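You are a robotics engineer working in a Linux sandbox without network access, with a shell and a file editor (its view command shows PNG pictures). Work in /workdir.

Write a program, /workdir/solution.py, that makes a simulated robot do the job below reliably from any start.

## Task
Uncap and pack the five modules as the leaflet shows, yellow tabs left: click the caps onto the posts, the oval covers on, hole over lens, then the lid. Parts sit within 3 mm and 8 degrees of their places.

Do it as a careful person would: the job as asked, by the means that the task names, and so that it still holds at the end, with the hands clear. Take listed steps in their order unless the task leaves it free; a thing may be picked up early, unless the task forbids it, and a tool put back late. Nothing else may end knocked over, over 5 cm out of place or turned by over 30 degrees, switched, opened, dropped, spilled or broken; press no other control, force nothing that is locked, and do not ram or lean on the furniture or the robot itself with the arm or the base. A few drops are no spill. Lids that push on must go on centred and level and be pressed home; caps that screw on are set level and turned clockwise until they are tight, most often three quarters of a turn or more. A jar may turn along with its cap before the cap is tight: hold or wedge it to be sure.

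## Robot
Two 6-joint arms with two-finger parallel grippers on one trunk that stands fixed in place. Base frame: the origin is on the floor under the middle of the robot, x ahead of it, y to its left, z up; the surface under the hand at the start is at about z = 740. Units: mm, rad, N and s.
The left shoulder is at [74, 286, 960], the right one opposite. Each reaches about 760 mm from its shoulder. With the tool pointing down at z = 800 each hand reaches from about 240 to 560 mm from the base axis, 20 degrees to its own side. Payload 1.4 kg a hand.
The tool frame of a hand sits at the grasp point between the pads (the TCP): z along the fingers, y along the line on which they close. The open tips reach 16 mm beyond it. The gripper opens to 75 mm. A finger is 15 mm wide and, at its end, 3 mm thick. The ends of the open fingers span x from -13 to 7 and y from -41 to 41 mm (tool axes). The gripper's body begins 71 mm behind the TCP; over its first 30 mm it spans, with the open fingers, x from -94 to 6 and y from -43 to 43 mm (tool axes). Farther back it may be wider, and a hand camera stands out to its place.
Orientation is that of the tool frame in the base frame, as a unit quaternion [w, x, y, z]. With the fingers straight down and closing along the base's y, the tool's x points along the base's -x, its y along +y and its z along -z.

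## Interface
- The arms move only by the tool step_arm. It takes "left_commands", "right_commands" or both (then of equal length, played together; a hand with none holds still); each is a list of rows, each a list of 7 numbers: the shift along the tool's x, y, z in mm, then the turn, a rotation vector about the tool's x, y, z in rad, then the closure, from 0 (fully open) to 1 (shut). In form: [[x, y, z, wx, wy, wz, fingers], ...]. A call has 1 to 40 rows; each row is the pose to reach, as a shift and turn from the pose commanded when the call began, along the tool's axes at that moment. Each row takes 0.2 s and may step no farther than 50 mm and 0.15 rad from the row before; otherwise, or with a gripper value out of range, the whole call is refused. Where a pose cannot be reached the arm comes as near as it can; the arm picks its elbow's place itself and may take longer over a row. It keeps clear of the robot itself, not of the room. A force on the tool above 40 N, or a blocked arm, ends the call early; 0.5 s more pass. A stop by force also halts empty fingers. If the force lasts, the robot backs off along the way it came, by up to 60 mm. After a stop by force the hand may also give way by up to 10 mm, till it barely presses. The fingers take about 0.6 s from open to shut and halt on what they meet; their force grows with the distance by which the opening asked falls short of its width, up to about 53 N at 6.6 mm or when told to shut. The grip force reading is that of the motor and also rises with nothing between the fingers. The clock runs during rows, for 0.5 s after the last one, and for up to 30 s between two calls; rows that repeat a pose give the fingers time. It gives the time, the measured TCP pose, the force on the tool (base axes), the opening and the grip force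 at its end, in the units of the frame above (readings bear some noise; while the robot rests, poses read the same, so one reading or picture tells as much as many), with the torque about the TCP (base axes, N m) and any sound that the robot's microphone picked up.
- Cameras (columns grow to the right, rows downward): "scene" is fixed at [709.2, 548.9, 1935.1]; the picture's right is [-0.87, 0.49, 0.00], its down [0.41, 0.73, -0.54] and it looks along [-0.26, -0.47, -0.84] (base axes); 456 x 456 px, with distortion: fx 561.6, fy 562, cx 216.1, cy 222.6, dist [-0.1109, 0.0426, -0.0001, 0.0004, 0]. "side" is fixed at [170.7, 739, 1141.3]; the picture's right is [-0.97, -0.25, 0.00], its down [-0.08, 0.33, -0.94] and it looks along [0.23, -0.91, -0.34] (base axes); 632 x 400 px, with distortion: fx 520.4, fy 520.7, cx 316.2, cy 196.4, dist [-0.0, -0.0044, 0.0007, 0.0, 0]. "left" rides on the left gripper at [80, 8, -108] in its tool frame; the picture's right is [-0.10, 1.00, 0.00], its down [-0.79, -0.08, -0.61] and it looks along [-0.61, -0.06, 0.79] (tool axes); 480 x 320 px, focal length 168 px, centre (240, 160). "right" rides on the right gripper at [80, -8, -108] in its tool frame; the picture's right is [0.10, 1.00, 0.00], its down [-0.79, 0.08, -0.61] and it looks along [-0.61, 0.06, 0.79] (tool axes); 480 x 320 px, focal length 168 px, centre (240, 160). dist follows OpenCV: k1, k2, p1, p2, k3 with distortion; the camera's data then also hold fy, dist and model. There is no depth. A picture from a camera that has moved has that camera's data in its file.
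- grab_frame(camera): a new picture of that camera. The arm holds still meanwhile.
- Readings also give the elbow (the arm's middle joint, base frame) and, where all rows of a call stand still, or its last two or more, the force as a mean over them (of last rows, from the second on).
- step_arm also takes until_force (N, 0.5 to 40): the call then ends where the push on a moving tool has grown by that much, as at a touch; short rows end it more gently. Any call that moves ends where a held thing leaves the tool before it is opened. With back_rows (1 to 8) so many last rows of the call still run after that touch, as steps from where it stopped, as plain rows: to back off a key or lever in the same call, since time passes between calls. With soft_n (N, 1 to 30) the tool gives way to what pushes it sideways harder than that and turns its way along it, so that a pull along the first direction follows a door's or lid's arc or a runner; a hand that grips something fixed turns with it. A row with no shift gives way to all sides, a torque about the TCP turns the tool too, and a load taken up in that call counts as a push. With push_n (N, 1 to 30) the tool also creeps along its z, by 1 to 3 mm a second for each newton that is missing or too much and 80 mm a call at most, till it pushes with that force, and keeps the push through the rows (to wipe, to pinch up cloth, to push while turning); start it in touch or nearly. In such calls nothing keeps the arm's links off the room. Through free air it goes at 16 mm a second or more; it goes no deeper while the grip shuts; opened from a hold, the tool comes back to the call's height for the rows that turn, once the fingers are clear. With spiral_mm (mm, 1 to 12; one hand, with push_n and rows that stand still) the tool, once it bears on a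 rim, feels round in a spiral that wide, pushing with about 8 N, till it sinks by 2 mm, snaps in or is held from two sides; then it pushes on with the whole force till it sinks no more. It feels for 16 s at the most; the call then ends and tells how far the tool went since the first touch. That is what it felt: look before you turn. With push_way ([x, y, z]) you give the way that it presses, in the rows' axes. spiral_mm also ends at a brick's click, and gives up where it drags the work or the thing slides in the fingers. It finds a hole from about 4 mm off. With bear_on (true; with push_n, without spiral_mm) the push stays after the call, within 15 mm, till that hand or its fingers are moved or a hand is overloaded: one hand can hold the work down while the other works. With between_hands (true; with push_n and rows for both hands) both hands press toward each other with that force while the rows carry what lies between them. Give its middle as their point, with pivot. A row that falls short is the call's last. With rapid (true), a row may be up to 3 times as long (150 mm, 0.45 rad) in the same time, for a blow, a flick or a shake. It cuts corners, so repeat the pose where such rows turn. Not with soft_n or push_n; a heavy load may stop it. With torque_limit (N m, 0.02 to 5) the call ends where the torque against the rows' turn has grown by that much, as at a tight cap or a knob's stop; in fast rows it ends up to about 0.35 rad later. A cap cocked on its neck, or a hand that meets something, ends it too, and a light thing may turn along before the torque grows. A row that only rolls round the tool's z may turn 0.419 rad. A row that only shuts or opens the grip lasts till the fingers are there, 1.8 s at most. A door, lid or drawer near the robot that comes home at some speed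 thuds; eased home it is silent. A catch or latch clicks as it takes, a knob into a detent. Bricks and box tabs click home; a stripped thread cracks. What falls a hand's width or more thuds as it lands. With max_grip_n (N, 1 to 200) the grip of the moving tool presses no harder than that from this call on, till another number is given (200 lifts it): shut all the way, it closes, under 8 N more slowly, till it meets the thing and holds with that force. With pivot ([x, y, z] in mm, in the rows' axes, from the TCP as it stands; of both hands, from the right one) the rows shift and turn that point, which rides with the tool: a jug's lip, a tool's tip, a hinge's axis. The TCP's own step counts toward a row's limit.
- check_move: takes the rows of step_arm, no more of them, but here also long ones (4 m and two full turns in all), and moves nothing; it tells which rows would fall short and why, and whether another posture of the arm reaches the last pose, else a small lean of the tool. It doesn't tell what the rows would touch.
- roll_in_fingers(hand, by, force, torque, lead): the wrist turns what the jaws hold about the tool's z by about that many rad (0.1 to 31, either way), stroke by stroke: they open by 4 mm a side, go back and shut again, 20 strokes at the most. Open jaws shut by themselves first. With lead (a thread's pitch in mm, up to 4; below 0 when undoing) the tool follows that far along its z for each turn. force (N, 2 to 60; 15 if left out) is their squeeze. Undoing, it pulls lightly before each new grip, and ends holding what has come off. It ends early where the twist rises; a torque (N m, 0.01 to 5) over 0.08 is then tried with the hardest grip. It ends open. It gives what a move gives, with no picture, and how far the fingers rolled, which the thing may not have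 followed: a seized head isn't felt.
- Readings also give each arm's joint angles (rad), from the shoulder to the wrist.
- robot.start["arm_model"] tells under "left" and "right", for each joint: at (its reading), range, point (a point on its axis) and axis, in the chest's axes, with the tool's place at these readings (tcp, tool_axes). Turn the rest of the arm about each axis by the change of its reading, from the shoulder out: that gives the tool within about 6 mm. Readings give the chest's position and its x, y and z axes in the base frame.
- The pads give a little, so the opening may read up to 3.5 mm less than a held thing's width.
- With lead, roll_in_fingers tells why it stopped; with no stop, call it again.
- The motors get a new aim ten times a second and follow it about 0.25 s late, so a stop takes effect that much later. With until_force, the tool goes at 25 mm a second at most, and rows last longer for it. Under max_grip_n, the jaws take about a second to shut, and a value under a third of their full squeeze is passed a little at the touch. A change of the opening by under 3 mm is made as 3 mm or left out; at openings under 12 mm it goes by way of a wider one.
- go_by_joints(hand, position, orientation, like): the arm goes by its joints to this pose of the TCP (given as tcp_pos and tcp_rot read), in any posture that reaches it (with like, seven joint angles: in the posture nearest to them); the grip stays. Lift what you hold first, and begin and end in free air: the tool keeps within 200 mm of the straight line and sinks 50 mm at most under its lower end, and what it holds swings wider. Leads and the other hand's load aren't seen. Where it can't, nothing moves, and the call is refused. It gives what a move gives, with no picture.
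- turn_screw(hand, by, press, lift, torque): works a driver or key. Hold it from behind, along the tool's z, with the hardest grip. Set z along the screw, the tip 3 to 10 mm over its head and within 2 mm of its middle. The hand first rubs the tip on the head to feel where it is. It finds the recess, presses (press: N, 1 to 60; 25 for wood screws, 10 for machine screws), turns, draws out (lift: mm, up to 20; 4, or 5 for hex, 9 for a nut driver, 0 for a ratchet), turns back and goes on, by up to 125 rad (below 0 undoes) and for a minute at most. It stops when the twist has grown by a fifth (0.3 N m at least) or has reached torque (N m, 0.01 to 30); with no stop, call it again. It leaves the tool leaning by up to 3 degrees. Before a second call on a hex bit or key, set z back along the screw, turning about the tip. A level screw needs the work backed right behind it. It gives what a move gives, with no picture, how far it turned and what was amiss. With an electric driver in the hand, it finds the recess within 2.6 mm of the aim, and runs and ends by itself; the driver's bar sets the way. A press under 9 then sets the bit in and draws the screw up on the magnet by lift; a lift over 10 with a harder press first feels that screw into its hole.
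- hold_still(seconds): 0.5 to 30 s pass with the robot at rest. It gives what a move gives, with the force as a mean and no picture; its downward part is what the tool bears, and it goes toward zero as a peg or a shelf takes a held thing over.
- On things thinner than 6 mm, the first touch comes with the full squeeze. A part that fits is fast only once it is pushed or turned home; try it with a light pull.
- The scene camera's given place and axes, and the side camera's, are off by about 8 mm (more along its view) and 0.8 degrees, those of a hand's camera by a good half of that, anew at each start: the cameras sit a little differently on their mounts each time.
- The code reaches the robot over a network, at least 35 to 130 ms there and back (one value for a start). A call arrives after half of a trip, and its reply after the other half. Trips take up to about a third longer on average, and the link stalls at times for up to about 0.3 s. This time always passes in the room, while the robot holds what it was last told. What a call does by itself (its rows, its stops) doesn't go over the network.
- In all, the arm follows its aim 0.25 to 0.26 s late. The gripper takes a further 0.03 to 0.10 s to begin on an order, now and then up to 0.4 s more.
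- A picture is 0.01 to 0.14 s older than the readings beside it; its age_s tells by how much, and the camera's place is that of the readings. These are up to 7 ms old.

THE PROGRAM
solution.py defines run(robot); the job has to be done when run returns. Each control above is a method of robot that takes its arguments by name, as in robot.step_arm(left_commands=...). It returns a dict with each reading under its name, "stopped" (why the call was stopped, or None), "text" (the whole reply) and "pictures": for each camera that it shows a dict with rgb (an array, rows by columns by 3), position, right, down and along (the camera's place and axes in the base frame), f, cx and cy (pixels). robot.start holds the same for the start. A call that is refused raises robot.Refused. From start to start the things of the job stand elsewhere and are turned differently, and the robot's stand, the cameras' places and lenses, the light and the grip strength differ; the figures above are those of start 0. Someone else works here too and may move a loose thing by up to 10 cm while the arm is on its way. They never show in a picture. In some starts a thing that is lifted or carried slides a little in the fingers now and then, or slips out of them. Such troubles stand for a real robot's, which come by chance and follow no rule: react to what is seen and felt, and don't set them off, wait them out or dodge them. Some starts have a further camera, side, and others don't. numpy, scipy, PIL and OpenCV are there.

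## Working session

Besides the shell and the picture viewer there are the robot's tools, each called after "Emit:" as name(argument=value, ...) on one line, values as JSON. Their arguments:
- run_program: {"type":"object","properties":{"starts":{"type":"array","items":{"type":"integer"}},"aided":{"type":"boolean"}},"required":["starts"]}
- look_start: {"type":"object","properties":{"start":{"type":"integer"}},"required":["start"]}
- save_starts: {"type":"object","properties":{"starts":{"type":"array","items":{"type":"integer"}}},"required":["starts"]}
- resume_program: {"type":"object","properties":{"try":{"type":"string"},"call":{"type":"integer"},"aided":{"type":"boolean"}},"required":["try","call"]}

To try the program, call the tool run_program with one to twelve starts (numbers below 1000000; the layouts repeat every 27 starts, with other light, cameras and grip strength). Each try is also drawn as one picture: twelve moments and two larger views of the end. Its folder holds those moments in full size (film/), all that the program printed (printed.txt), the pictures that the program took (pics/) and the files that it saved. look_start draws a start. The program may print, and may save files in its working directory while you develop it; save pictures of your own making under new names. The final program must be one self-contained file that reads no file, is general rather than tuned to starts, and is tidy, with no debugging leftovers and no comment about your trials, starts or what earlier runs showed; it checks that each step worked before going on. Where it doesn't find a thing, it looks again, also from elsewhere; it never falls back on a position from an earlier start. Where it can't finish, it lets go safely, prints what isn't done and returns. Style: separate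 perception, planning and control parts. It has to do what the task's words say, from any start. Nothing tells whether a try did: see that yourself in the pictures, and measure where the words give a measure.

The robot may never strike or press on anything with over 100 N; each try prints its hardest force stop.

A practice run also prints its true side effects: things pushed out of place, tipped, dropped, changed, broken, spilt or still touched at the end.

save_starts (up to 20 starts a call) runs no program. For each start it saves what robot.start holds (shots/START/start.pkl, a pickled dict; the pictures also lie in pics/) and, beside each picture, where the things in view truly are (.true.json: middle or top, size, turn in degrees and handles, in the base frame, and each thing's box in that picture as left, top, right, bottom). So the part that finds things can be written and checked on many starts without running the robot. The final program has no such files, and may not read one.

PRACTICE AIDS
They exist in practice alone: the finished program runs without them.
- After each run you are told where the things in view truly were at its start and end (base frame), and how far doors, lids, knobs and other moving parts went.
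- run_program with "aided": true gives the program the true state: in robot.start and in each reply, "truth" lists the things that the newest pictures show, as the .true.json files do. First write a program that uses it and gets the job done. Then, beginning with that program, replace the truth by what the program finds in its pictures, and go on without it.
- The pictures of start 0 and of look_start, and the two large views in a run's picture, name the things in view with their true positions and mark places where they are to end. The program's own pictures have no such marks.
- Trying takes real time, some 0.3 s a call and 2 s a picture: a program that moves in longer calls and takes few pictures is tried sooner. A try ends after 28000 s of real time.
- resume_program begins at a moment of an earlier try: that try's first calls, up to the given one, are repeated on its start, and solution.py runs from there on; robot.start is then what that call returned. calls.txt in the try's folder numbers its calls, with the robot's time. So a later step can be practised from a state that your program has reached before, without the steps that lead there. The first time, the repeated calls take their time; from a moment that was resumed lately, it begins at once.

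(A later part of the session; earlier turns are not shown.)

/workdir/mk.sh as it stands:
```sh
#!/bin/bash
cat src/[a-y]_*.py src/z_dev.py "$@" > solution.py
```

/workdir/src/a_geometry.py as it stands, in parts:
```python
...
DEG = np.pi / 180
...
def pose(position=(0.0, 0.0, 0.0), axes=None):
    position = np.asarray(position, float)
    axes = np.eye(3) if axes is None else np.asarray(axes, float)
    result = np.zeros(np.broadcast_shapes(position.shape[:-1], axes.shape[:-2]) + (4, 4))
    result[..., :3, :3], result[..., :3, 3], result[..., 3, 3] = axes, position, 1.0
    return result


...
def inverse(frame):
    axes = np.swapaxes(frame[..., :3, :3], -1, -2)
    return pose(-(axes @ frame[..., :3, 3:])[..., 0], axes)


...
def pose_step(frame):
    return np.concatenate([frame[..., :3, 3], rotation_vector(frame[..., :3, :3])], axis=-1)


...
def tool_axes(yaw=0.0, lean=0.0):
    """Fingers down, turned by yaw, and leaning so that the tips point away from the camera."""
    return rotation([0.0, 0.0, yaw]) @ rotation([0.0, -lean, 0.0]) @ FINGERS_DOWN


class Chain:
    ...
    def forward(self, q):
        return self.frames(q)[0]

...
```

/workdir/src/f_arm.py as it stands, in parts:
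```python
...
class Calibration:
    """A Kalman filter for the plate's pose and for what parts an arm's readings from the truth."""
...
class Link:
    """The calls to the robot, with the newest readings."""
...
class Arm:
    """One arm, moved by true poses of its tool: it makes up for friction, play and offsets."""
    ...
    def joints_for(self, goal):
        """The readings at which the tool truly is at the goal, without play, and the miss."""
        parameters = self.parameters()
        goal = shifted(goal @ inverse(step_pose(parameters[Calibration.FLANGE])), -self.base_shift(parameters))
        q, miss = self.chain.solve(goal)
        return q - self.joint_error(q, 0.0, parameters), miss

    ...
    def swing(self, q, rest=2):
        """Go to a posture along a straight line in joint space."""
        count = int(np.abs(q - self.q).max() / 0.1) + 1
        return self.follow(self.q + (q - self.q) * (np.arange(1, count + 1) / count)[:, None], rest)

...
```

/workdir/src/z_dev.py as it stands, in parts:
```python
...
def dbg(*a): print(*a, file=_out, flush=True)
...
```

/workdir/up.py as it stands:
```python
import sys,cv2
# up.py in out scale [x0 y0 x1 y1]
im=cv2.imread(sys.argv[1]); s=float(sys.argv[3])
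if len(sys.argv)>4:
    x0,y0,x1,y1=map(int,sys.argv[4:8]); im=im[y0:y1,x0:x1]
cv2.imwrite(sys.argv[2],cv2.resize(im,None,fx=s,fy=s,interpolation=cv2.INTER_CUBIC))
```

```bash
cd /workdir && cat src/d_scene.py src/z_dev.py
```

```text
# ======================================================================================
# Perception: what is where
# ======================================================================================

LOOSE = np.array([5.0, 5.0, 2.0, 0.008, 0.008, 0.2])       # the doubt about a thing that lies somewhere
SEATED = np.array([1.5, 1.5, 1.5, 0.02, 0.02, 0.1])        # and about one that was just put in its place
SMALL_KINDS = (CAPPED, MODULE, COVER, OVERTURNED_COVER, CAP)
BENCH = ((150.0, -600.0), (780.0, 580.0))


class Thing:
    """A part of the job, with its pose and the covariance of that pose."""

    def __init__(self, kind, frame):
        self.kind, self.pose, self.seat = kind, frame, None
        self.tab = 0.0
        self.doubt(LOOSE)

    def doubt(self, spread):
        self.covariance = np.diag(np.square(spread)) if np.ndim(spread) == 1 else spread

    @property
    def place(self):
        return self.pose[:3, 3]

    @property
    def level(self):
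        return flat_pose(*self.place, yaw_of(self.pose))

    @property
    def hull(self):
        return apply(self.pose, self.kind.shape.corners)

    @property
    def block(self):
        return Block(self.pose, *self.kind.size[:2], self.kind.height, self.kind.size[2])

    def refine(self, shot, reach=0.0, turns=(0.0,), shape=None, enough=0.6):
        """Take in one more shot; false if the thing does not show where it should."""
        shape = shape or self.kind.shape
        start = self.pose
        if reach:
            start = search_near([shot], shape, start, reach, turns, limit=0.1 if self.kind is LID else 0.4)[1]
        expected = self.pose @ flat_pose(0, 0, 0, yaw_of(inverse(self.pose) @ start))
        spin = np.kron(np.eye(2), expected[:3, :3].T @ self.pose[:3, :3])
        covariance = spin @ self.covariance @ spin.T + np.diag(np.square([0.35, 0.35, 0.35, 1e-3, 1e-3, 4e-3]))
        fit = fit_shape(shot, shape, start, covariance, expected, (3, 2, 1.5), 2.5 if self.kind is LID else 5.0)
        if fit.share < enough or fit.matched < 12:
            return False
        if not self.kind.period:
            fit.pose = fit.pose @ flat_pose(0, 0, 0, -yaw_of(inverse(expected) @ fit.pose))
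        self.pose = fit.pose
        self.covariance = np.linalg.inv(np.linalg.inv(covariance) + fit.information)
        return True

    def find_tab(self, shot):
        """Turn a module's pose round if its tab shows on the other side."""
        self.tab += tab_evidence(shot, self.pose)
        if self.tab < 0:
            self.pose, self.tab = self.pose @ flat_pose(0, 0, 0, np.pi), -self.tab
            spin = np.diag([-1, -1, 1, -1, -1, 1])
            self.covariance = spin @ self.covariance @ spin


class Scene:
    """The fixtures and the things on the bench."""

    def __init__(self, plate):
        self.plate, self.things, self.trays = plate, [], []
        self.leaflet = None

    def loose(self, *kinds):
        return [thing for thing in self.things if thing.kind in kinds and thing.seat is None]

    def seated(self, kind, seat=0):
        return next((thing for thing in self.things if thing.kind is kind and thing.seat == seat), None)

    # ---- obstacles

    def floors(self):
        """The level surfaces above the table on which a thing may stand."""
        return ([Block(frame, *half, TRAY_FLOOR) for frame, half in self.trays]
                + [Block(self.plate @ pose([-41.25, 0, 0]), 68, 119, PLATE_TOP)])

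    def floor_at(self, place):
        point = np.r_[place[:2], TABLE_Z + 1]
        for blister in self.loose(BLISTER):
            if blister.block.distance(point) < 0:
                return blister.place[2] + POCKET_FLOOR
        return TABLE_Z + max([2 * block.half[2] for block in self.floors() if block.distance(point) < 0], default=0)

    def blocks(self, without=()):
        """What stands above the floors."""
        blocks = [thing.block for thing in self.things if thing not in without]
        blocks += [Block(self.plate @ frame, 12.6, 12.6, POST_HEIGHT, 12.6) for frame in POSTS]
        for side in (-1, 1):
            blocks.append(Block(self.plate @ pose([-75, side * 80.5, PLATE_TOP]), 22.5, 9.5, 5))
            blocks.append(Block(self.plate @ pose([-41.25, side * 131, 0]), 13, 13, 7))
            for frame, (half_x, half_y) in self.trays:
                wall = TRAY_RIM / 2
                blocks.append(Block(frame @ pose([side * (half_x - wall), 0, 0]), wall, half_y, TRAY_HEIGHT))
                blocks.append(Block(frame @ pose([0, side * (half_y - wall), 0]), half_x, wall, TRAY_HEIGHT))
        leaflet, half = (self.leaflet, LEAFLET_HALF) if self.leaflet is not None else (self.plate @ pose([70, 0, 0]), 330)
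        blocks.append(Block(leaflet @ LEAFLET_FACE @ pose([0, 0, -12]), LEAFLET_SLANT / 2 + 6, half + 6, 18))
        blocks.append(Block(leaflet @ pose([90, 0, 0]), 88, half + 3, 4))
        return blocks

    # ---- what a camera should see

    def landmark(self):
        """The plate with what is fixed on it, as one shape, and the bodies that may hide it."""
        parts = [PLATE_RIM] + [Placed(POST, frame) for k, frame in enumerate(POSTS) if not self.seated(CAP, k)]
        parts += [Placed(Shape(Solid([CAP_BODY[0] + CAP_ON_POST * UP, CAP_BODY[1] + CAP_ON_POST * UP,
                                      stack(circle(12.62, 1.6), [(0, 0)])[0]], 30, BLUE),
                               Placed(CAP_DISC, pose(CAP_ON_POST * UP))), frame)
                  for k, frame in enumerate(POSTS) if self.seated(CAP, k)]
        blister = self.seated(BLISTER)
        if blister:
            rims = [rim for k, rim in enumerate(POCKET_RIMS) if not self.seated(MODULE, k)]
            parts.append(Placed(Shape(FLANGE, *rims), inverse(self.plate) @ blister.pose))
        else:
            parts.append(BRACKETS)
        hulls = [self.cover_of(thing) for thing in self.things
                 if thing.seat is None or thing.kind not in (CAP, BLISTER)]
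        return Shape(*parts), hulls

    def cover_of(self, thing):
        half_x, half_y, _ = thing.kind.size
        if thing.kind.long:
            return apply(thing.pose, box_corners((-half_x, -half_y, 0), (half_x, half_y, thing.kind.height)))
        return thing.hull

    def clutter(self, without):
        """The small bodies that could be mistaken for the outline of another."""
        return ([thing.hull for thing in self.things if not thing.kind.long and thing not in without]
                + [apply(self.plate @ frame, POST.corners) for frame in POSTS])

    def fixtures(self):
        hulls = [apply(self.plate, PLATE_RIM.corners)] + [apply(self.plate @ frame, POST.corners) for frame in POSTS]
        return hulls + ([apply(self.leaflet, LEAFLET.corners)] if self.leaflet is not None else [])

    # ---- finding things

    def find_leaflet(self, shots):
        steps = grid(np.arange(50, 260, 6.0), span(180, 12), [0], [0], [0], span(24 * DEG, 2 * DEG))
        frames = self.plate @ step_pose(steps)
        scores = sum(contrast(shot, LEAFLET, frames, blur=3.0, limit=0.2) for shot in shots) / len(shots)
        if scores.max() > 0.03:
            self.leaflet = search_near(shots, LEAFLET, frames[scores.argmax()], 12, span(2 * DEG, DEG), 2.0, limit=0.2)[1]

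    def find_trays(self, shots):
        self.trays, ground = [], Map(*BENCH, TABLE_Z + TRAY_HEIGHT)
        for half in TRAY_SIZES:
            known = [apply(frame, box_corners((-x, -y, 0), (x, y, TRAY_HEIGHT))) for frame, (x, y) in self.trays]
            score, frame = ground.match([shot.masked(self.fixtures() + known, 4) for shot in shots], half, RED, 0.05)
            if score > 0.25:
                rim = Rim(rounded_box(*half, 0, 8.0), 0, TRAY_HEIGHT, RED, BRIGHT)
                self.trays.append((search_near(shots, rim, frame, 5, span(1.5 * DEG, 0.5 * DEG))[1], half))

    def find_long(self, shots, kind):
        """Look for the blister or the lid anew."""
        self.things = [thing for thing in self.things if thing.kind is not kind]
        hulls = self.fixtures() + [self.cover_of(thing) for thing in self.things]
        hulls += [apply(frame, box_corners((-x, -y, 0), (x, y, TRAY_HEIGHT))) for frame, (x, y) in self.trays]
        shots = [shot.masked(hulls, 1) for shot in shots]
        ground = Map((90, BENCH[0][1]), (640, 250), TABLE_Z + kind.height)
        score, frame = ground.match(shots, kind.size[:2], GREY, 0.15 if kind is BLISTER else 0.008)
        if score > 0.15:
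            self.things.append(Thing(kind, frame))

    def find_small(self, shots, within=None):
        """Look for modules, caps and covers anew, everywhere or within a block."""
        stale = [thing for thing in self.loose(*SMALL_KINDS) if within is None or within.distance(thing.place) < 0]
        self.things = [thing for thing in self.things if thing not in stale]
        ground = Map(*BENCH, TABLE_Z + 14)
        hulls = [apply(self.leaflet, LEAFLET.corners)] if self.leaflet is not None else []
        tried = []
        for shot in shots[::-1]:
            for spot in ground.dark_spots(shot.masked(hulls + [apply(self.plate, BRACKETS.corners)])):
                known = [thing.place for thing in self.things if not thing.kind.long]
                if (within is None or within.distance(spot) < 0) and not any(
                        np.hypot(*(spot - other)[:2]) < gap for others, gap in ((known, 19), (tried, 5)) for other in others):
                    tried.append(spot)
                    thing = self.identify([shot.masked(hulls) for shot in shots], spot)
                    if thing and all(np.hypot(*(thing.place - other)[:2]) > 15 for other in known):
                        self.things.append(thing)

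    def identify(self, shots, spot):
        """The small thing that shows best near the spot, or None."""
        frame = flat_pose(*spot[:2], self.floor_at(spot))
        shots = sorted((shot for shot in shots if shot.share_seen(CAPPED.shape, frame) > 0.9),
                       key=lambda shot: np.linalg.norm(shot.eye - spot))[:3]
        found = []
        for kind in SMALL_KINDS:
            turns = np.arange(0, kind.period or 1e-3, 30 * DEG) if kind is not MODULE else np.arange(0, np.pi, 30 * DEG)
            fits = []
            for shot in shots:
                start = search_near([shot], kind.shape, frame, 12, turns, 1.5, blur=0.8)[1]
                start[2, 3] = self.floor_at(start[:3, 3])
                fit = fit_shape(shot, kind.shape, start, [3, 3, 1, 1e-3, 1e-3, 0.3], reaches=(2, 1.5))
                fits.append((contrast(shot, kind.shape, fit.pose[None], blur=0.6, limit=0.6)[0] * fit.share, fit))
            if fits:
                found.append((np.mean([score for score, _ in fits]), kind, max(fits, key=lambda pair: pair[0])[1]))
        score, kind, fit = max(found, key=lambda entry: entry[0], default=(0, None, None))
        self.note = [(round(s, 2), k.name) for s, k, _ in found]
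        return Thing(kind, fit.pose) if score > 0.2 and fit.share > 0.75 else None


import pickle, time
np.set_printoptions(precision=2, suppress=True, linewidth=170)
LOG = []
_out = open('dev.txt', 'w')
def dbg(*a): print(*a, file=_out, flush=True)
_call = Link.call
def _logged(self, name, **k):
    r = _call(self, name, **k); _logged.n += 1
    LOG.append(dict(n=_logged.n, name=name, args=k, reply=r, arms={a.side: dict(tool=a.tool, mount=a.mount, q=a.q.copy(), aim=a.aim_q.copy(), width=a.width) for a in self.arms}, plate=self.arms[0].calibration.plate() if self.arms else None))
    extra = [l for l in r['text'].split('\n') if not l.startswith(('left_', 'right_', 'chest', 'time_s', 'taken', 'left joints', 'right joints', 'truth'))]
    if extra or r['stopped']: dbg('   #', _logged.n, name, r['stopped'], extra)
    return r
_logged.n = 0
Link.call = _logged
def save_log(): pickle.dump(LOG, open('log.pkl', 'wb'))
def truths(link, name):
    return [t for t in link.reading.get('truth', {}) if name in t['name']]
def checkpoint(link, **v):
    robot, link.robot = link.robot, None
    pickle.dump((link, v), open('ck%d.pkl' % _logged.n, 'wb')); link.robot = robot; dbg('checkpoint', _logged.n)
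def restore(robot, run, n):
    import glob
    link, v = pickle.load(open(glob.glob(f'/workdir/runs/{run}*/ck{n}.pkl')[0], 'rb'))
    link.robot = robot; _logged.n = n
    return link, v
import sys as _sys, types as _types
_m = _types.ModuleType('sol'); _sys.modules['sol'] = _m
for _k, _v in list(globals().items()):
    if isinstance(_v, type) and _v.__module__ == __name__: _v.__module__ = 'sol'; setattr(_m, _k, _v)
```

```bash
cd /workdir && cat src/f_arm.py
```

```text
# ======================================================================================
# Control: the arms, their calibration and their friction
# ======================================================================================

class Calibration:
    """A Kalman filter for the plate's pose and for what parts an arm's readings from the truth."""

    OFFSET, SAG, PLAY, FLANGE, DRIFT, SHIFT = (slice(6 * k, 6 * k + 6) for k in range(6))
    MEAN = np.r_[np.array([0, -15, 0, 20, 0, 0, 0, 12, 0, 35, 15, 0, 4.1, 2.0, 0.5, 1.6, 1.9, 1.2]) * 1e-3, np.zeros(15)]
    SPREAD = np.r_[np.array([8, 20, 20, 70, 60, 60, 0.1, 8, 12, 20, 15, 0.1, 0.5, 0.4, 0.3, 0.5, 0.5, 0.3]) * 1e-3,
                   0.6, 0.4, 0.6, 0.004, 0.004, 0.004, np.array([0.7, 0.7, 0.9, 1.5, 1.5, 1.0]) * 1e-3, 4, 4, 3]

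    def __init__(self):
        self.state = np.r_[np.zeros(3), self.MEAN, self.MEAN]
        self.covariance = np.diag(np.r_[30, 30, 0.03, self.SPREAD, self.SPREAD] ** 2)

    def part(self, side):
        first = 3 + len(self.MEAN) * (side == "right")
        return slice(first, first + len(self.MEAN))

    def plate(self, state=None):
        state = self.state if state is None else state
        zero = np.zeros(state.shape[:-1])
        return pose(np.stack([state[..., 0], state[..., 1], zero + TABLE_Z], -1),
                    rotation(np.stack([zero, zero, state[..., 2]], -1)))

    def set_plate(self, frame):
        self.state[:3] = frame[0, 3], frame[1, 3], yaw_of(frame)

    def forget_drift(self, side, distance):
        """What was learnt of one spot fades as the hand leaves it."""
        keep = np.exp(-distance / 120.0)
        index = np.arange(len(self.state))[self.part(side)][self.DRIFT]
        self.state[index] *= keep
        self.covariance[index] *= keep
        self.covariance[:, index] *= keep
        self.covariance[index, index] += (1 - keep ** 2) * self.SPREAD[self.DRIFT] ** 2

    def update(self, predict, seen, information):
        """Take in a relative pose that was seen; predict gives that pose for an array of states."""
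        noise = np.linalg.inv(information + np.diag([1e-4] * 3 + [1.0] * 3))
        noise += np.diag([0.08, 0.08, 0.08, 4e-4, 4e-4, 4e-4]) ** 2
        steps = np.sqrt(np.diag(self.covariance)) * 1e-2 + 1e-9
        state = self.state
        for _ in range(3):
            errors = pose_step(inverse(seen) @ predict(np.vstack([state, state + np.diag(steps)])))
            jacobian = ((errors[1:] - errors[0]) / steps[:, None]).T
            surprise = errors[0] + jacobian @ (self.state - state)
            doubt = np.linalg.inv(jacobian @ self.covariance @ jacobian.T + noise)
            gain = self.covariance @ jacobian.T @ doubt
            state = self.state - gain @ surprise
        distance = np.sqrt(surprise @ doubt @ surprise)
        if distance < 14:
            self.state = state
            self.covariance = self.covariance - gain @ jacobian @ self.covariance
            self.covariance = (self.covariance + self.covariance.T) / 2
        return distance


class Link:
    """The calls to the robot, with the newest readings."""

    def __init__(self, robot):
        self.robot, self.reading, self.arms = robot, robot.start, []

    def call(self, name, **arguments):
        reply = getattr(self.robot, name)(**arguments)
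        if "left_tcp_pos" in reply:
            self.reading = reply
            for arm in self.arms:
                arm.read(reply)
        return reply

    def picture(self, camera):
        return self.call("grab_frame", camera=camera)["pictures"][camera]


class Arm:
    """One arm, moved by true poses of its tool: it makes up for friction, play and offsets."""

    OPEN = 75.0
    MIDDLE = np.array([0.0, 0.45, 1.6, 1.09, np.pi / 2, 0.0])

    def __init__(self, link, side, calibration):
        self.link, self.side, self.calibration = link, side, calibration
        self.chain = Chain(link.reading, side)
        self.q, self.slack = self.chain.home.copy(), np.zeros(6)
        self.lag = {1: np.array([8, 25, 13, 20, 17, 14]) * 1e-3, -1: np.array([8, 33, 18, 20, 17, 14]) * 1e-3}
        self.closure, self.mount = 0.0, None
        self.read(link.reading)
        self.aim_q = self.q.copy()
        link.arms.append(self)

    # ---- where the arm is

    def read(self, reply):
        w, x, y, z = reply[self.side + "_tcp_rot"]
        self.read_pose = pose(reply[self.side + "_tcp_pos"], Rotation.from_quat([x, y, z, w]).as_matrix())
        q = np.array(reply[self.side + "_joint angles"])[Chain.JOINTS]
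        tool, jacobian = self.chain.jacobian(q)
        shift = jacobian[:3]
        q = q + shift.T @ np.linalg.solve(shift @ shift.T + 4e4 * np.eye(3), self.read_pose[:3, 3] - tool[:3, 3])
        self.take_up_slack(q)
        self.width = reply[self.side + "_gripper_width"]
        self.force = np.array(reply[self.side + "_force"])

    def take_up_slack(self, q):
        play = np.maximum(self.parameters()[Calibration.PLAY], 2e-4)
        self.slack = np.clip(self.slack + (q - self.q) / play, -1, 1)
        self.q = q

    def parameters(self, state=None):
        return (self.calibration.state if state is None else state)[..., self.calibration.part(self.side)]

    def joint_error(self, q, slack, parameters):
        tool, points, axes = self.chain.frames(q)
        lever = apply(tool, np.array([[-44.0, 0.0, -130.0]])) - points
        load = -np.cross(axes, lever)[..., 2] / 300
        return (parameters[..., Calibration.OFFSET] + parameters[..., Calibration.DRIFT]
                + parameters[..., Calibration.SAG] * load - parameters[..., Calibration.PLAY] * slack)

    def tool_at(self, q, slack, state=None):
        parameters = self.parameters(state)
        tool = self.chain.forward(q + self.joint_error(q, slack, parameters))
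        return shifted(tool @ step_pose(parameters[..., Calibration.FLANGE]), self.base_shift(parameters))

    def base_shift(self, parameters):
        """Where the arm's foot has to be, given that the TCP reads nearly true in the middle posture."""
        true = self.chain.forward(self.MIDDLE + self.joint_error(self.MIDDLE, 0.0, parameters))
        return parameters[..., Calibration.SHIFT] + self.chain.forward(self.MIDDLE)[:3, 3] - true[..., :3, 3]

    @property
    def tool(self):
        return self.tool_at(self.q, self.slack)

    def joints_for(self, goal):
        """The readings at which the tool truly is at the goal, without play, and the miss."""
        parameters = self.parameters()
        goal = shifted(goal @ inverse(step_pose(parameters[Calibration.FLANGE])), -self.base_shift(parameters))
        q, miss = self.chain.solve(goal)
        return q - self.joint_error(q, 0.0, parameters), miss

    def look(self):
        shot = Shot(self.link.picture(self.side), self.tool @ self.mount)
        return shot.masked([apply(self.tool, hull) for hull in gripper_hulls(self.width)])

    def learn_from_plate(self, shot, fit):
        def predict(states):
            return inverse(self.tool_at(self.q, self.slack, states) @ self.mount) @ self.calibration.plate(states)

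        distance = self.calibration.update(predict, inverse(shot.camera) @ fit.pose, fit.information)
        shot.camera = self.tool @ self.mount
        return distance

    # ---- moving

    def rows(self, aims):
        steps = pose_step(inverse(self.chain.forward(self.aim_q)) @ self.chain.forward(aims))
        return [[*map(float, step), float(self.closure)] for step in steps]

    def send(self, aims, **options):
        """Command these joint angles, a row each."""
        aims = np.clip(np.atleast_2d(aims), self.chain.low + 0.002, self.chain.high - 0.002)
        before = self.tool
        for first in range(0, len(aims), 16):
            part = aims[first:first + 16] if len(aims) - first > 22 else aims[first:]
            reply = self.link.call("step_arm", **{self.side + "_commands": self.rows(part)}, **options)
            self.aim_q = part[-1]
            if reply["stopped"] or len(part) != 16:
                break
        self.calibration.forget_drift(self.side, np.linalg.norm((self.tool - before)[:3] @ [100, 0, 0, 1]))
        return reply

    def go_by_joints(self, q):
        frame = self.chain.forward(q)
        x, y, z, w = Rotation.from_matrix(frame[:3, :3]).as_quat()
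        self.link.call("go_by_joints", hand=self.side, position=frame[:3, 3].tolist(), orientation=[w, x, y, z])
        self.aim_q = np.array(q, float)

    def lead(self, direction):
        """How far the command has to be ahead of each joint to move it."""
        return np.where(direction > 0, self.lag[1], -self.lag[-1]) * np.abs(direction)

    def follow(self, path, rest=2, **options):
        """Move through postures given without play, leading each joint by its friction."""
        play = self.parameters()[Calibration.PLAY]
        here, ahead, slack, aims = self.q - play * self.slack, self.aim_q - self.q, self.slack, []
        for q in path:
            moving = np.abs(q - here) > 0.0012
            direction = np.sign(q - here) * moving
            here, slack = np.where(moving, q, here), np.where(moving, direction, slack)
            ahead = np.where(moving, self.lead(direction), np.clip(ahead, -0.7 * self.lag[-1], 0.7 * self.lag[1]))
            aims.append(here + play * slack + ahead)
        reply = self.send(self.spaced(aims + aims[-1:] * rest), **options)
        self.slack = np.where(np.abs(path - path[-1]).max(0) > 0.02, slack, self.slack)
        return reply

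    def spaced(self, aims):
        """The same way with rows added where a step would be too long."""
        result, last = [], self.aim_q
        for aim in aims:
            step = pose_step(inverse(self.chain.forward(last)) @ self.chain.forward(aim))
            count = int(max(np.linalg.norm(step[:3]) / 44, np.linalg.norm(step[3:]) / 0.135, np.abs(aim - last).max() / 0.135)) + 1
            result += [last + (aim - last) * (k + 1) / count for k in range(count)]
            last = aim
        return np.array(result)

    def move(self, goal, speed=150.0, rest=2, **options):
        """Take the tool along a straight line, easing in at the end."""
        step = pose_step(inverse(self.tool) @ goal)
        seconds = max(np.linalg.norm(step[:3]) / speed, np.linalg.norm(step[3:]) / 0.5)
        count = int(np.ceil(1.3 * seconds / 0.2))
        share = 1 - (1 - np.arange(1, count + 1) / count) ** 1.4
        frames = between(self.tool, goal, share)
        return self.follow(self.joints_for(frames)[0], rest, **options)

    def swing(self, q, rest=2):
        """Go to a posture along a straight line in joint space."""
        count = int(np.abs(q - self.q).max() / 0.1) + 1
        return self.follow(self.q + (q - self.q) * (np.arange(1, count + 1) / count)[:, None], rest)

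    def settle(self, goal, tolerance=0.4, tries=6):
        """Nudge the joints until the tool is at the goal; gives the distance that is left."""
        subsets = grid(*[[0, 1]] * 6)
        weight = np.array([1, 1, 0.7, 30, 30, 30])
        for _ in range(tries):
            tool = self.tool
            error = weight * np.r_[goal[:3, 3] - tool[:3, 3], rotation_vector(goal[:3, :3] @ tool[:3, :3].T)]
            if np.linalg.norm(error) < tolerance:
                break
            columns = (weight[:, None] * self.chain.jacobian(self.q)[1]) * subsets[:, None, :]
            rows = np.swapaxes(columns, 1, 2)
            changes = np.linalg.solve(rows @ columns + 25.0 * np.eye(6), (rows @ error)[..., None])
            left = ((columns @ changes)[..., 0] - error) ** 2
            jitter = (columns * 0.0016) ** 2
            cost = left.sum(1) + jitter.sum((1, 2))
            change = changes[1 + cost[1:].argmin(), :, 0]
            self.nudge(change)
        return np.linalg.norm((goal - self.tool)[:3, 3])

    def nudge(self, change):
        direction = np.sign(change)
        play = self.parameters()[Calibration.PLAY]
        before, ahead = self.q, self.aim_q - self.q
        travel = change + play * (direction - self.slack) * (direction != 0)
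        lead = np.where(direction != 0, direction * np.maximum(direction * ahead, np.abs(self.lead(direction))),
                        np.clip(ahead, -0.7 * self.lag[-1], 0.7 * self.lag[1]))
        self.send([before + travel + lead] * 2)
        moved = (self.q - before) * direction > 0.001
        for sense in (1, -1):
            self.lag[sense] += 0.3 * (moved & (direction == sense)) * (sense * (self.aim_q - self.q) - self.lag[sense])

    def set_width(self, width, **options):
        self.closure = float(np.clip(1 - width / self.OPEN, 0, 1))
        return self.send([self.aim_q] * 2, **options)
```

```bash
cd /workdir && cat x_common.py && cat e11.py && cat e10.py && cat e9.py && cat lib.py && cat q1.py && ls runs
```

```text
def view_pose(target, yaw, lean, distance, off=20 * DEG):
    axes = tool_axes(yaw, lean)
    eye = np.asarray(target) - distance * axes @ [-np.sin(off), 0, np.cos(off)]
    return pose(eye - axes @ [80, 0, -108], axes)

def setup(robot):
    link = Link(robot); cal = Calibration()
    arms = {s: Arm(link, s, cal) for s in ('left', 'right')}
    for s, a in arms.items():
        a.mount, sh = find_mount(robot.start['pictures'][s], a.read_pose)
    P = guess_plate([Shot(p) for k, p in robot.start['pictures'].items() if k in ('scene', 'side')])
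    cal.set_plate(P)
    return link, cal, arms

def park(a):
    y = 1 if a.side == 'left' else -1
    a.move(pose([330, 330 * y, 950], tool_axes(0, 0)), speed=200)

def azimuth(a, p):
    return np.arctan2(p[1] - a.chain.base[1], p[0] - a.chain.base[0])

def calibrate(a, cal):
    first = True
    for dyaw, lean, dist, off in ((0, 15, 290, 18), (35, 25, 240, 15), (-35, 25, 240, 15), (0, 35, 210, 12), (0, 5, 230, 30), (50, 5, 220, 22), (-50, 10, 220, 22), (0, 20, 200, 16)):
        centre = apply(cal.plate(), [-35, 0, 8])
        for extra in range(0, 40, 5):
            az = azimuth(a, centre)
            goal = view_pose(centre, az + dyaw * DEG, 0, dist, off * DEG)
            tilt = rotation(np.array([np.sin(az), -np.cos(az), 0]) * (lean + extra) * DEG)
            goal = pose(centre) @ pose(axes=tilt) @ pose(-centre) @ goal
            q, miss = a.joints_for(goal)
            if miss < 1 and q[2] > 0.5 and (q > a.chain.low + .05).all() and (q < a.chain.high - .05).all(): break
        else:
            dbg('skip'); continue
        a.move(goal, speed=200, rest=3)
        shot = a.look()
        fit = search_plate(shot, BARE_PLATE, cal.plate())
        before = pose_step(inverse(cal.plate()) @ fit.pose)
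        d = a.learn_from_plate(shot, fit)
        dbg(a.side, 'extra', extra, 'z', round(goal[2, 3]), 'share %.2f %d' % (fit.share, fit.matched), 'dist %.1f' % d, before[:3], before[3:] / DEG, 'plate', cal.state[:2], round(cal.state[2] / DEG, 2), 'off', a.parameters()[:6] * 1e3)

def grasp_top(yaw, lean, height, depth=5):
    return pose([0, 0, height], tool_axes(yaw, lean)) @ pose([0, 0, -16 + depth])
FLIP = pose(axes=rotation([np.pi, 0, 0]))
def grasp_under(yaw, lean, height, depth=4):
    return pose([0, 0, height]) @ FLIP @ grasp_top(yaw, lean, 0, depth)
FLAT = [5, 5, 1.5, .004, .004, .001]
def locate(a, shape, guess, reach=8, spread=FLAT):
    shot = a.look()
    st = best_pose(shot, shape, guess @ pose(grid(span(reach, 1), span(reach, 1), [0])))
    return fit_shape(shot, shape, st, spread, guess), shot
def meeting(H, T, gh, sides=(1, -1), lt=(-30, -20)):
    """module pose and T's grasp with the best margins; gh = H's tool in the module frame"""
    s = 1 if H.side == 'left' else -1
    g = grid(np.arange(-40, 41, 10) * DEG, np.arange(55, 100, 5) * DEG, np.arange(0, 360, 10) * DEG)
    Rm = rotation(np.outer(s * g[:, 0], UP)) @ rotation(np.outer(-s * g[:, 1], [1, 0, 0])) @ rotation(np.outer(g[:, 2], UP))
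    M = pose([380, 0, 860], Rm)
    qh, sh = H.chain.posture(M @ gh); mh = np.where(sh > 0, -9, H.chain.margin(qh))
    best = (-9,)
    yaw_h = np.arctan2(gh[1, 1], gh[0, 1]) - np.pi / 2
    for sg in sides:
        for l in lt:
            gt = pose(axes=rotation(yaw_h * UP)) @ grasp_under(sg * np.pi / 2, l * DEG, 4.0)
            qt, st = T.chain.posture(M @ gt); m = np.minimum(mh, np.where(st > 0, -9, T.chain.margin(qt))); k = m.argmax()
            if m[k] > best[0]: best = (m[k], M[k], gt, g[k] / DEG, sg, l)
    dbg('meeting', best[0] / DEG, best[3:]); return best[1], best[2]
STIFF = np.array([80, 80, 80, 10, 10, 10.]) * 1e3
def force_lead(a, force, point):
    tool, pts, axes = a.chain.frames(a.q)
    p = apply(tool, apply(inverse(a.tool), point))
    return np.cross(axes, p - pts) @ np.asarray(force, float) / STIFF
def plate_look(a, cal, shape=None, hulls=()):
    shot = a.look().masked(hulls)
    fit = fit_shape(shot, shape or BARE_PLATE, cal.plate(), [5, 5, 5, .02, .02, .02], reaches=(7, 4, 2.5, 1.5))
    before = a.tool; d = a.learn_from_plate(shot, fit)
    dbg('  plate', fit.matched, '%.2f d %.1f' % (fit.share, d), (a.tool - before)[:3, 3])
    return shot
def wrench(a):
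    r = a.link.reading; return np.r_[r[a.side + '_force'], np.array(r[a.side + '_wrist_torque']) * 1e3]
def plan_view(a, target, dist, xmax, dyaw=0, off=16):
    g = grid(np.arange(-90, 91, 15) * DEG, np.arange(-20, 46, 5) * DEG)
    az = azimuth(a, target)
    G = np.array([view_pose(target, az + y, l, dist, off * DEG) for y, l in g])
    q, short = a.chain.posture(G)
    ok = (short == 0) & (a.chain.margin(q) > 0.12) & (G[:, 0, 3] < xmax) & (G[:, 2, 3] > 810) & (G[:, 0, 3] > 215)
    cost = np.where(ok, abs(g[:, 0] - dyaw * DEG) + 2 * abs(g[:, 1]), 99)
    return G[cost.argmin()] if ok.any() else None
def run(robot):
    link, cal, arms = setup(robot); L, R = arms['left'], arms['right']
    try:
        park(L); calibrate(R, cal); park(R); link.picture('scene'); calibrate(L, cal)
        px = cal.plate()[0, 3]
        for a, T in ((L, [(300, 180), (300, 400), (470, 400), (470, 180)]), (R, [(250, -50), (230, -250), (230, -420), (400, -450), (400, -250), (580, -400), (580, -150)])):
            for t in T:
                g = plan_view(a, np.array([*t, 745.]), 270, px + 20)
                if g is None: dbg('skip', t); continue
                a.swing(a.joints_for(g)[0], 3); a.look(); dbg('view', t, g[:3, 3], a.q / DEG)
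            if a is R:
                for t in robot.start['truth']:
                    if 'cover' in t['name']:
                        for dy in (-40, 40):
                            g = plan_view(a, np.array(t['centre']), 190, 700 if t['centre'][1] < cal.plate()[1, 3] - 300 else px - 10, dy, 20)
                            if g is None: dbg('skip', t['centre']); continue
                            a.swing(a.joints_for(g)[0], 3); a.look()
            a.swing(a.joints_for(pose([230, 480 * a.chain.mirror, 980], tool_axes(0.8 * a.chain.mirror, 0)))[0])
        link.picture('scene')
    finally:
        save_log()
def views(a, cal, target, dist, plate=True, specs=((0, 15), (50, 20), (-50, 20), (0, 35), (90, 15), (-90, 15), (0, 5), (30, 40), (-30, 40)), off=30):
    for dyaw, lean in specs:
        goal = view_pose(target, azimuth(a, target) + dyaw * DEG, lean * DEG, dist, off * DEG)
        q, miss = a.joints_for(goal)
        if miss > 0 or a.chain.margin(q) < 0.03 or goal[2, 3] < 795: dbg('skip', goal[2, 3]); continue
        a.swing(a.joints_for(raised(a.tool, 25))[0], 0); a.swing(a.joints_for(raised(goal, 25))[0], 0); a.move(goal, rest=3)
        plate_look(a, cal) if plate else a.look()
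def run(robot):
    link, v = restore(robot, '015', 152); L, R = link.arms; cal = L.calibration; P = v['P']
    try:
        L.set_width(75); R.set_width(75)
        for a in (L, R):
            cal.state[cal.part(a.side)][Calibration.SHIFT][2] += 2
            a.mount = find_mount(link.picture(a.side), a.read_pose)[0]
        views(L, cal, apply(P, [0, 0, 15]), 166)
        park(L)
        views(R, cal, apply(P, [0, 0, 15]), 166)
        R.move(raised(R.tool, 60))
        link.picture('scene')
        views(R, cal, np.array([310, -299, 750.]), 220, False, off=20)
        views(R, cal, np.array([406, -262, 753.]), 168, False)
        views(R, cal, np.array([475, -400, 753.]), 168, False)
        checkpoint(link, P=P)
    finally:
        save_log()
def run(robot):
    link, v = restore(robot, '013', 111); L, R = link.arms; cal = L.calibration; M, gh, gt = v['M'], v['gh'], v['gt']
    try:
        L.set_width(42)
        L.move(raised(L.tool, 60))
        L.swing(L.joints_for(raised(M @ pose([0, 0, 70]) @ gh, 20))[0])
        R.move(M @ pose([0, 0, -60]) @ gt); R.move(M @ gt, speed=60); R.look()
        M = R.tool @ inverse(gt)
        for d in (60, 35, 16):
            L.move(M @ pose([0, 0, d]) @ gh, rest=3, speed=50); L.look()
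        R.look()
        checkpoint(link, M=M, gh=gh, gt=gt)
        L.move(M @ gh, speed=20); L.settle(M @ gh); L.look(); R.look()
        L.set_width(0, max_grip_n=20); dbg('width', L.width, pose_step(inverse(M @ gh) @ L.tool)); L.look(); R.look()
        R.set_width(45); R.move(M @ pose([0, 0, -50]) @ gt, speed=50); L.look(); R.look()
        R.move(raised(M @ pose([0, 0, -150]) @ gt, 60)); R.swing(R.joints_for(pose([330, -330, 950], tool_axes(0, 0)))[0])
        checkpoint(link, M=M, gh=gh, gt=gt)
        spot = apply(cal.plate(), [-36, 22, PLATE_TOP])
        yaw = azimuth(L, spot) - (np.arctan2(gh[1, 1], gh[0, 1]) - np.pi / 2)
        P = flat_pose(*spot, yaw)
        L.swing(L.joints_for(raised(P @ gh, 90))[0])
        L.move(raised(P @ gh, 15), rest=3); plate_look(L, cal)
        L.move(raised(P @ gh, 3), speed=20); L.look()
        L.move(raised(P @ gh, -1), speed=10); L.look(); dbg('off', pose_step(inverse(P @ gh) @ L.tool), L.force)
        L.set_width(40); L.look(); L.move(raised(L.tool, 25)); L.look()
        checkpoint(link, P=P, gh=gh)
        for dyaw, lean, dist in ((0, 15, 150), (50, 20, 150), (-50, 20, 150), (0, 35, 150), (90, 15, 150), (-90, 15, 150), (0, 5, 150)):
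            goal = view_pose(apply(P, [0, 0, 15]), azimuth(L, spot) + dyaw * DEG, lean * DEG, dist, 30 * DEG)
            q, miss = L.joints_for(goal)
            if miss > 0 or L.chain.margin(q) < 0.03 or goal[2, 3] < 795: dbg('skip', goal[2, 3]); continue
            L.move(goal, rest=3); plate_look(L, cal)
        dbg([(t['name'], t['centre'], t['yaw'], t['foot_top_z']) for t in link.reading.get('truth', []) + LOG[-1]['reply'].get('truth', []) if 'module' in t['name']])
    finally:
        save_log()
import glob,pickle
for _f in sorted(glob.glob('/workdir/src/[a-y]_*.py')): exec(compile(open(_f).read(),_f,'exec'))
np.set_printoptions(precision=2,suppress=True,linewidth=170)
from truth import *; from mont import mont
def loadlog(run): return pickle.load(open(sorted(glob.glob(f'/workdir/runs/{run}/log.pkl')+glob.glob(f'/workdir/runs/{run}*/log.pkl'),key=len)[0],'rb'))
def logshot(e):
    (side,pic),=e['reply']['pictures'].items()
    if side not in e['arms']: return Shot(pic)
    a=e['arms'][side]; return Shot(pic,a['tool']@a['mount']).masked([apply(a['tool'],h) for h in gripper_hulls(a['width'])])
def crop(shot,centre,half=40,s=5,shapes=(),gamma=1.0):
    c=np.round(centre).astype(int); hx,hy=(half,half) if np.isscalar(half) else half
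    im=cv2.getRectSubPix(shot.rgb,(2*hx+1,2*hy+1),(float(c[0]),float(c[1])))
    im=cv2.resize(255*(im/255)**gamma,None,fx=s,fy=s,interpolation=cv2.INTER_CUBIC).clip(0,255).astype(np.uint8)[...,::-1].copy()
    for k,(shape,T) in enumerate(shapes):
        P,t,_,_=shape.edges(apply(inverse(T),shot.eye)); uv=shot.edge_pixels(T,P,t)[0]
        for u in uv[shot.sees(uv)]: cv2.circle(im,tuple((((u-c+[hx,hy]+.5)*s-.5)*16).clip(-1e5,1e5).astype(int)),16,[(0,255,0),(255,0,255),(255,255,0)][k%3],-1,cv2.LINE_AA,4)
    return im
def shape_ba(make,p,ps,views,iters=4,reach=(3,2,1.5,1.5),faint=5,verbose=True):
    """views: list of [shot,pose,spread,expected]"""
    p=np.array(p,float); p0=p.copy(); ps=np.array(ps,float)
    for it in range(iters):
        sh0=make(p); shs=[make(p+1e-3*np.eye(len(p))[k]) for k in range(len(p))]
        H=np.diag(1/ps**2); g=(p-p0)/ps**2; allr=[]; shares=[]
        for v in views:
            shot,T,sp,ex=v[:4]; f=fit_shape(shot,sh0,T,sp,ex,reaches=(reach[min(it,len(reach)-1)],1.5),faintest=faint); v[1]=T=f.pose; shares.append(f.share)
            eye=apply(inverse(T),shot.eye); P,t,ch,po=sh0.edges(eye); uv,n,_=shot.edge_pixels(T,P,t); seen=shot.sees(uv)
            off=np.zeros(len(uv)); h=np.zeros(len(uv))
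            for k in np.unique(ch[seen]):
                m=seen&(ch==k); off[m],h[m]=find_edges(shot.channels[k],uv[m],n[m],reach[min(it,len(reach)-1)],po[m])
            w=(h>faint)*np.minimum(1,h/(3*faint))/(1+(off/.8)**2)**2/.4**2
            Js=[]
            for s in shs:
                Q=s.edges(eye)[0]; d=((shot.project(apply(T,Q))-uv)*n).sum(1)/1e-3 if len(Q)==len(P) else np.zeros(len(P)); Js.append(np.where(abs(d)<20,d,0))
            Js=np.array(Js).T
            Jp=np.array([((shot.project(apply(T@step_pose(1e-4*e),P))-uv)*n).sum(1)/1e-4 for e in np.eye(6)]).T
            A=Jp.T@(Jp*w[:,None])+np.diag(1/np.square(sp)); B=Js.T@(Jp*w[:,None]); gp=Jp.T@(w*-off)+pose_step(inverse(ex)@T)/np.square(sp)
            H=H+Js.T@(Js*w[:,None])-B@np.linalg.solve(A,B.T); g=g+Js.T@(w*-off)-B@np.linalg.solve(A,gp); allr.append(off[h>faint])
        p=p-np.linalg.solve(H,g)
        if verbose and it in(0,iters-1): print(it,p,'mad %.2f share %.2f'%(1.48*np.median(abs(np.concatenate(allr))),np.mean(shares)))
    if verbose: print('  sd',np.sqrt(np.diag(np.linalg.inv(H))))
    return p
def show_views(views,shape,n=24,half=30,s=4,cols=6,gamma=.6,out='v/a.png',step=1):
    mont([crop(v[0],v[0].project(apply(v[1],shape.corners.mean(0))),half,s,[(shape,v[1])],gamma) for v in views[::step][:n]],cols,out)
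def last_pics(run,n=6,cols=2,s=1.5,skip=0,box=None,gamma=1.,out='v/a.png'):
    P=[e for e in loadlog(run) if e['name']=='grab_frame']; P=P[len(P)-n-skip:len(P)-skip]; ims=[]
    for e in P:
        (k,p),=e['reply']['pictures'].items(); im=p['rgb'][...,::-1]
        if box and k in('left','right'): im=im[box[1]:box[3],box[0]:box[2]]; f=s
        else: f=s*((box[2]-box[0]) if box else 480)/im.shape[1]
        ims.append(cv2.resize((255*(im/255.)**gamma).astype(np.uint8),None,fx=f,fy=f,interpolation=cv2.INTER_CUBIC))
    mont(ims,cols,out,['%d %s'%(e['n'],e['args']['camera']) for e in P])
def hand_shots(run,skip=16):
    return [(e,logshot(e)) for e in [e for e in loadlog(run) if e['name']=='grab_frame' and e['args']['camera'] in('left','right')][skip:]]
def tpose(t): return flat_pose(*t['centre'][:2],t['foot_top_z'][0],t['yaw']*DEG)
def vis(sh,shape,T):
    P=shape.edges(apply(inverse(T),sh.eye))[0]; W=apply(T,P); return (sh.sees(sh.project(W))&(apply(inverse(sh.camera),W)[:,2]>30)).mean()
from lib import *
import time,sys
for i in map(int,sys.argv[1:]):
    H=hand_shots('018_start%d'%i,0); sc=Scene(H[-1][0]['plate']); S=[sh for e,sh in H]; t0=time.time()
    sc.find_leaflet(S[0:16:3]); t1=time.time(); sc.find_trays(S[16:27]); t2=time.time(); sc.find_long(S[16:27],BLISTER); sc.find_long(S[16:27],LID); t3=time.time()
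    idf=sc.identify; notes=[]
    def spy(shots,spot):
        r=idf(shots,spot); notes.append((r,spot,sc.note)); return r
    sc.identify=spy; sc.find_small(S[16:27]); t4=time.time()
    print('start',i,'times',np.diff([t0,t1,t2,t3,t4]),'leaflet',(inverse(sc.plate)@sc.leaflet)[:2,3].round(),round(yaw_of(sc.leaflet)/DEG),'trays',[(f[:2,3].round(),round(yaw_of(f)/DEG)) for f,h in sc.trays])
    T=[t for t in truth(i) if 'cap' not in t['name']]
    for th in sc.things:
        t=min(T,key=lambda t:np.hypot(*(th.place[:2]-t['centre'][:2]))); n=[x[2] for x in notes if x[0] is th]
        print('  ',th.kind.name[:9],th.place.round(),t['name'][:6],(th.place[:2]-t['centre'][:2]).round(),round(wrap(yaw_of(th.pose)-t['yaw']*DEG,th.kind.period or 1e-9)/DEG),[float(s) for s,k in n[0]] if n else '')
    print('   rejected',[(x[1][:2].tolist(),float(max(x[2],default=[0])[0])) for x in notes if x[0] is None])
003_start7
004_start0
005_start0
005_start5
006_start0
006_start15
006_start3
006_start8
007_start17
007_start24
008_start0
009_start0
009_start24
010_start24
011_start24
012_start24
013_start24
014_start1
014_start12
014_start2
014_start5
015_start24
016_start24
017_start24
018_start1
018_start10
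018_start2
018_start22
018_start7
```

View /workdir/start0/pics/000_scene.png

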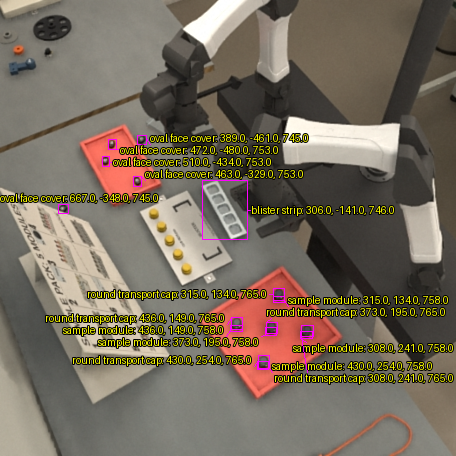

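```bash
cd /workdir && cat > e12.py <<'EOF'
def run(robot):
    link = Link(robot); cal = Calibration(); R = Arm(link, 'right', cal); L = Arm(link, 'left', cal)
    L.swing(L.joints_for(pose([280, 450, 950], tool_axes(0.6, 0)))[0])
    import re
    first = True
    for yaw in (0, 45, 90, -45, -90):
        for z in (765, 810, 860, 920):
            res = []
            for y in (0, -100, -200, -300, -400, -480):
                az = np.arctan2(y + 300, 270)
                xs = np.arange(330, 130, -10.0)
                frames = np.array([pose([x, y, z], tool_axes(yaw * DEG, 0)) for x in xs])
                steps = pose_step(inverse(R.chain.forward(R.aim_q)) @ frames)
                try:
                    r = robot.check_move(right_commands=[[*map(float, s), 0.0] for s in steps])
                except Exception as e:
                    dbg('refused', e); continue
                dbg(yaw, z, y, r['text'][:400].replace('\n', ' | '))
EOF
./mk.sh e12.py && python up.py start0/pics/000_side.png v/a.png 2
```

```text
(no output)
```

Emit:
run_program(starts=[24], aided=true)

```text
start 24: the program ran to its end; ended at 13 s after 121 calls; force stops 0; side effects: none; picture: runs/019_start24/film.png
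truly, at the start (base frame, mm): blister strip middle [310.0, -299.0, 746.0], turned -86.0 degrees; sample module middle [412.0, 304.0, 758.0], turned -71.0 degrees; sample module middle [379.0, 205.0, 758.0], turned -166.0 degrees; sample module middle [338.0, 271.0, 758.0], turned 4.0 degrees; sample module middle [295.0, 338.0, 758.0], turned -126.0 degrees; sample module middle [261.0, 236.0, 758.0], turned 54.0 degrees; round transport cap middle [412.0, 304.0, 765.0], turned -71.0 degrees; oval face cover middle [406.0, -262.0, 753.0], turned 169.0 degrees; round transport cap middle [379.0, 205.0, 765.0], turned -166.0 degrees; oval face cover middle [461.0, -327.0, 753.0], turned 99.0 degrees; round transport cap middle [338.0, 271.0, 765.0], turned 4.0 degrees; oval face cover middle [616.0, -304.0, 745.0], turned 54.0 degrees; round transport cap middle [295.0, 338.0, 765.0], turned -126.0 degrees; oval face cover middle [477.0, -455.0, 745.0], turned 40.0 degrees; round transport cap middle [261.0, 236.0, 765.0], turned 54.0 degrees; oval face cover middle [475.0, -400.0, 753.0], turned 17.0 degrees
truly, at the end (base frame, mm): blister strip middle [310.0, -299.0, 746.0], turned -86.0 degrees; sample module middle [412.0, 304.0, 758.0], turned -71.0 degrees; sample module middle [379.0, 205.0, 758.0], turned -166.0 degrees; sample module middle [338.0, 271.0, 758.0], turned 4.0 degrees; sample module middle [295.0, 338.0, 758.0], turned -126.0 degrees; sample module middle [261.0, 236.0, 758.0], turned 54.0 degrees; round transport cap middle [412.0, 304.0, 765.0], turned -71.0 degrees; oval face cover middle [406.0, -262.0, 753.0], turned 169.0 degrees; round transport cap middle [379.0, 205.0, 765.0], turned -166.0 degrees; oval face cover middle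 [461.0, -327.0, 753.0], turned 99.0 degrees; round transport cap middle [338.0, 271.0, 765.0], turned 4.0 degrees; oval face cover middle [616.0, -304.0, 745.0], turned 54.0 degrees; round transport cap middle [295.0, 338.0, 765.0], turned -126.0 degrees; oval face cover middle [477.0, -455.0, 745.0], turned 40.0 degrees; round transport cap middle [261.0, 236.0, 765.0], turned 54.0 degrees; oval face cover middle [475.0, -400.0, 753.0], turned 17.0 degrees
```

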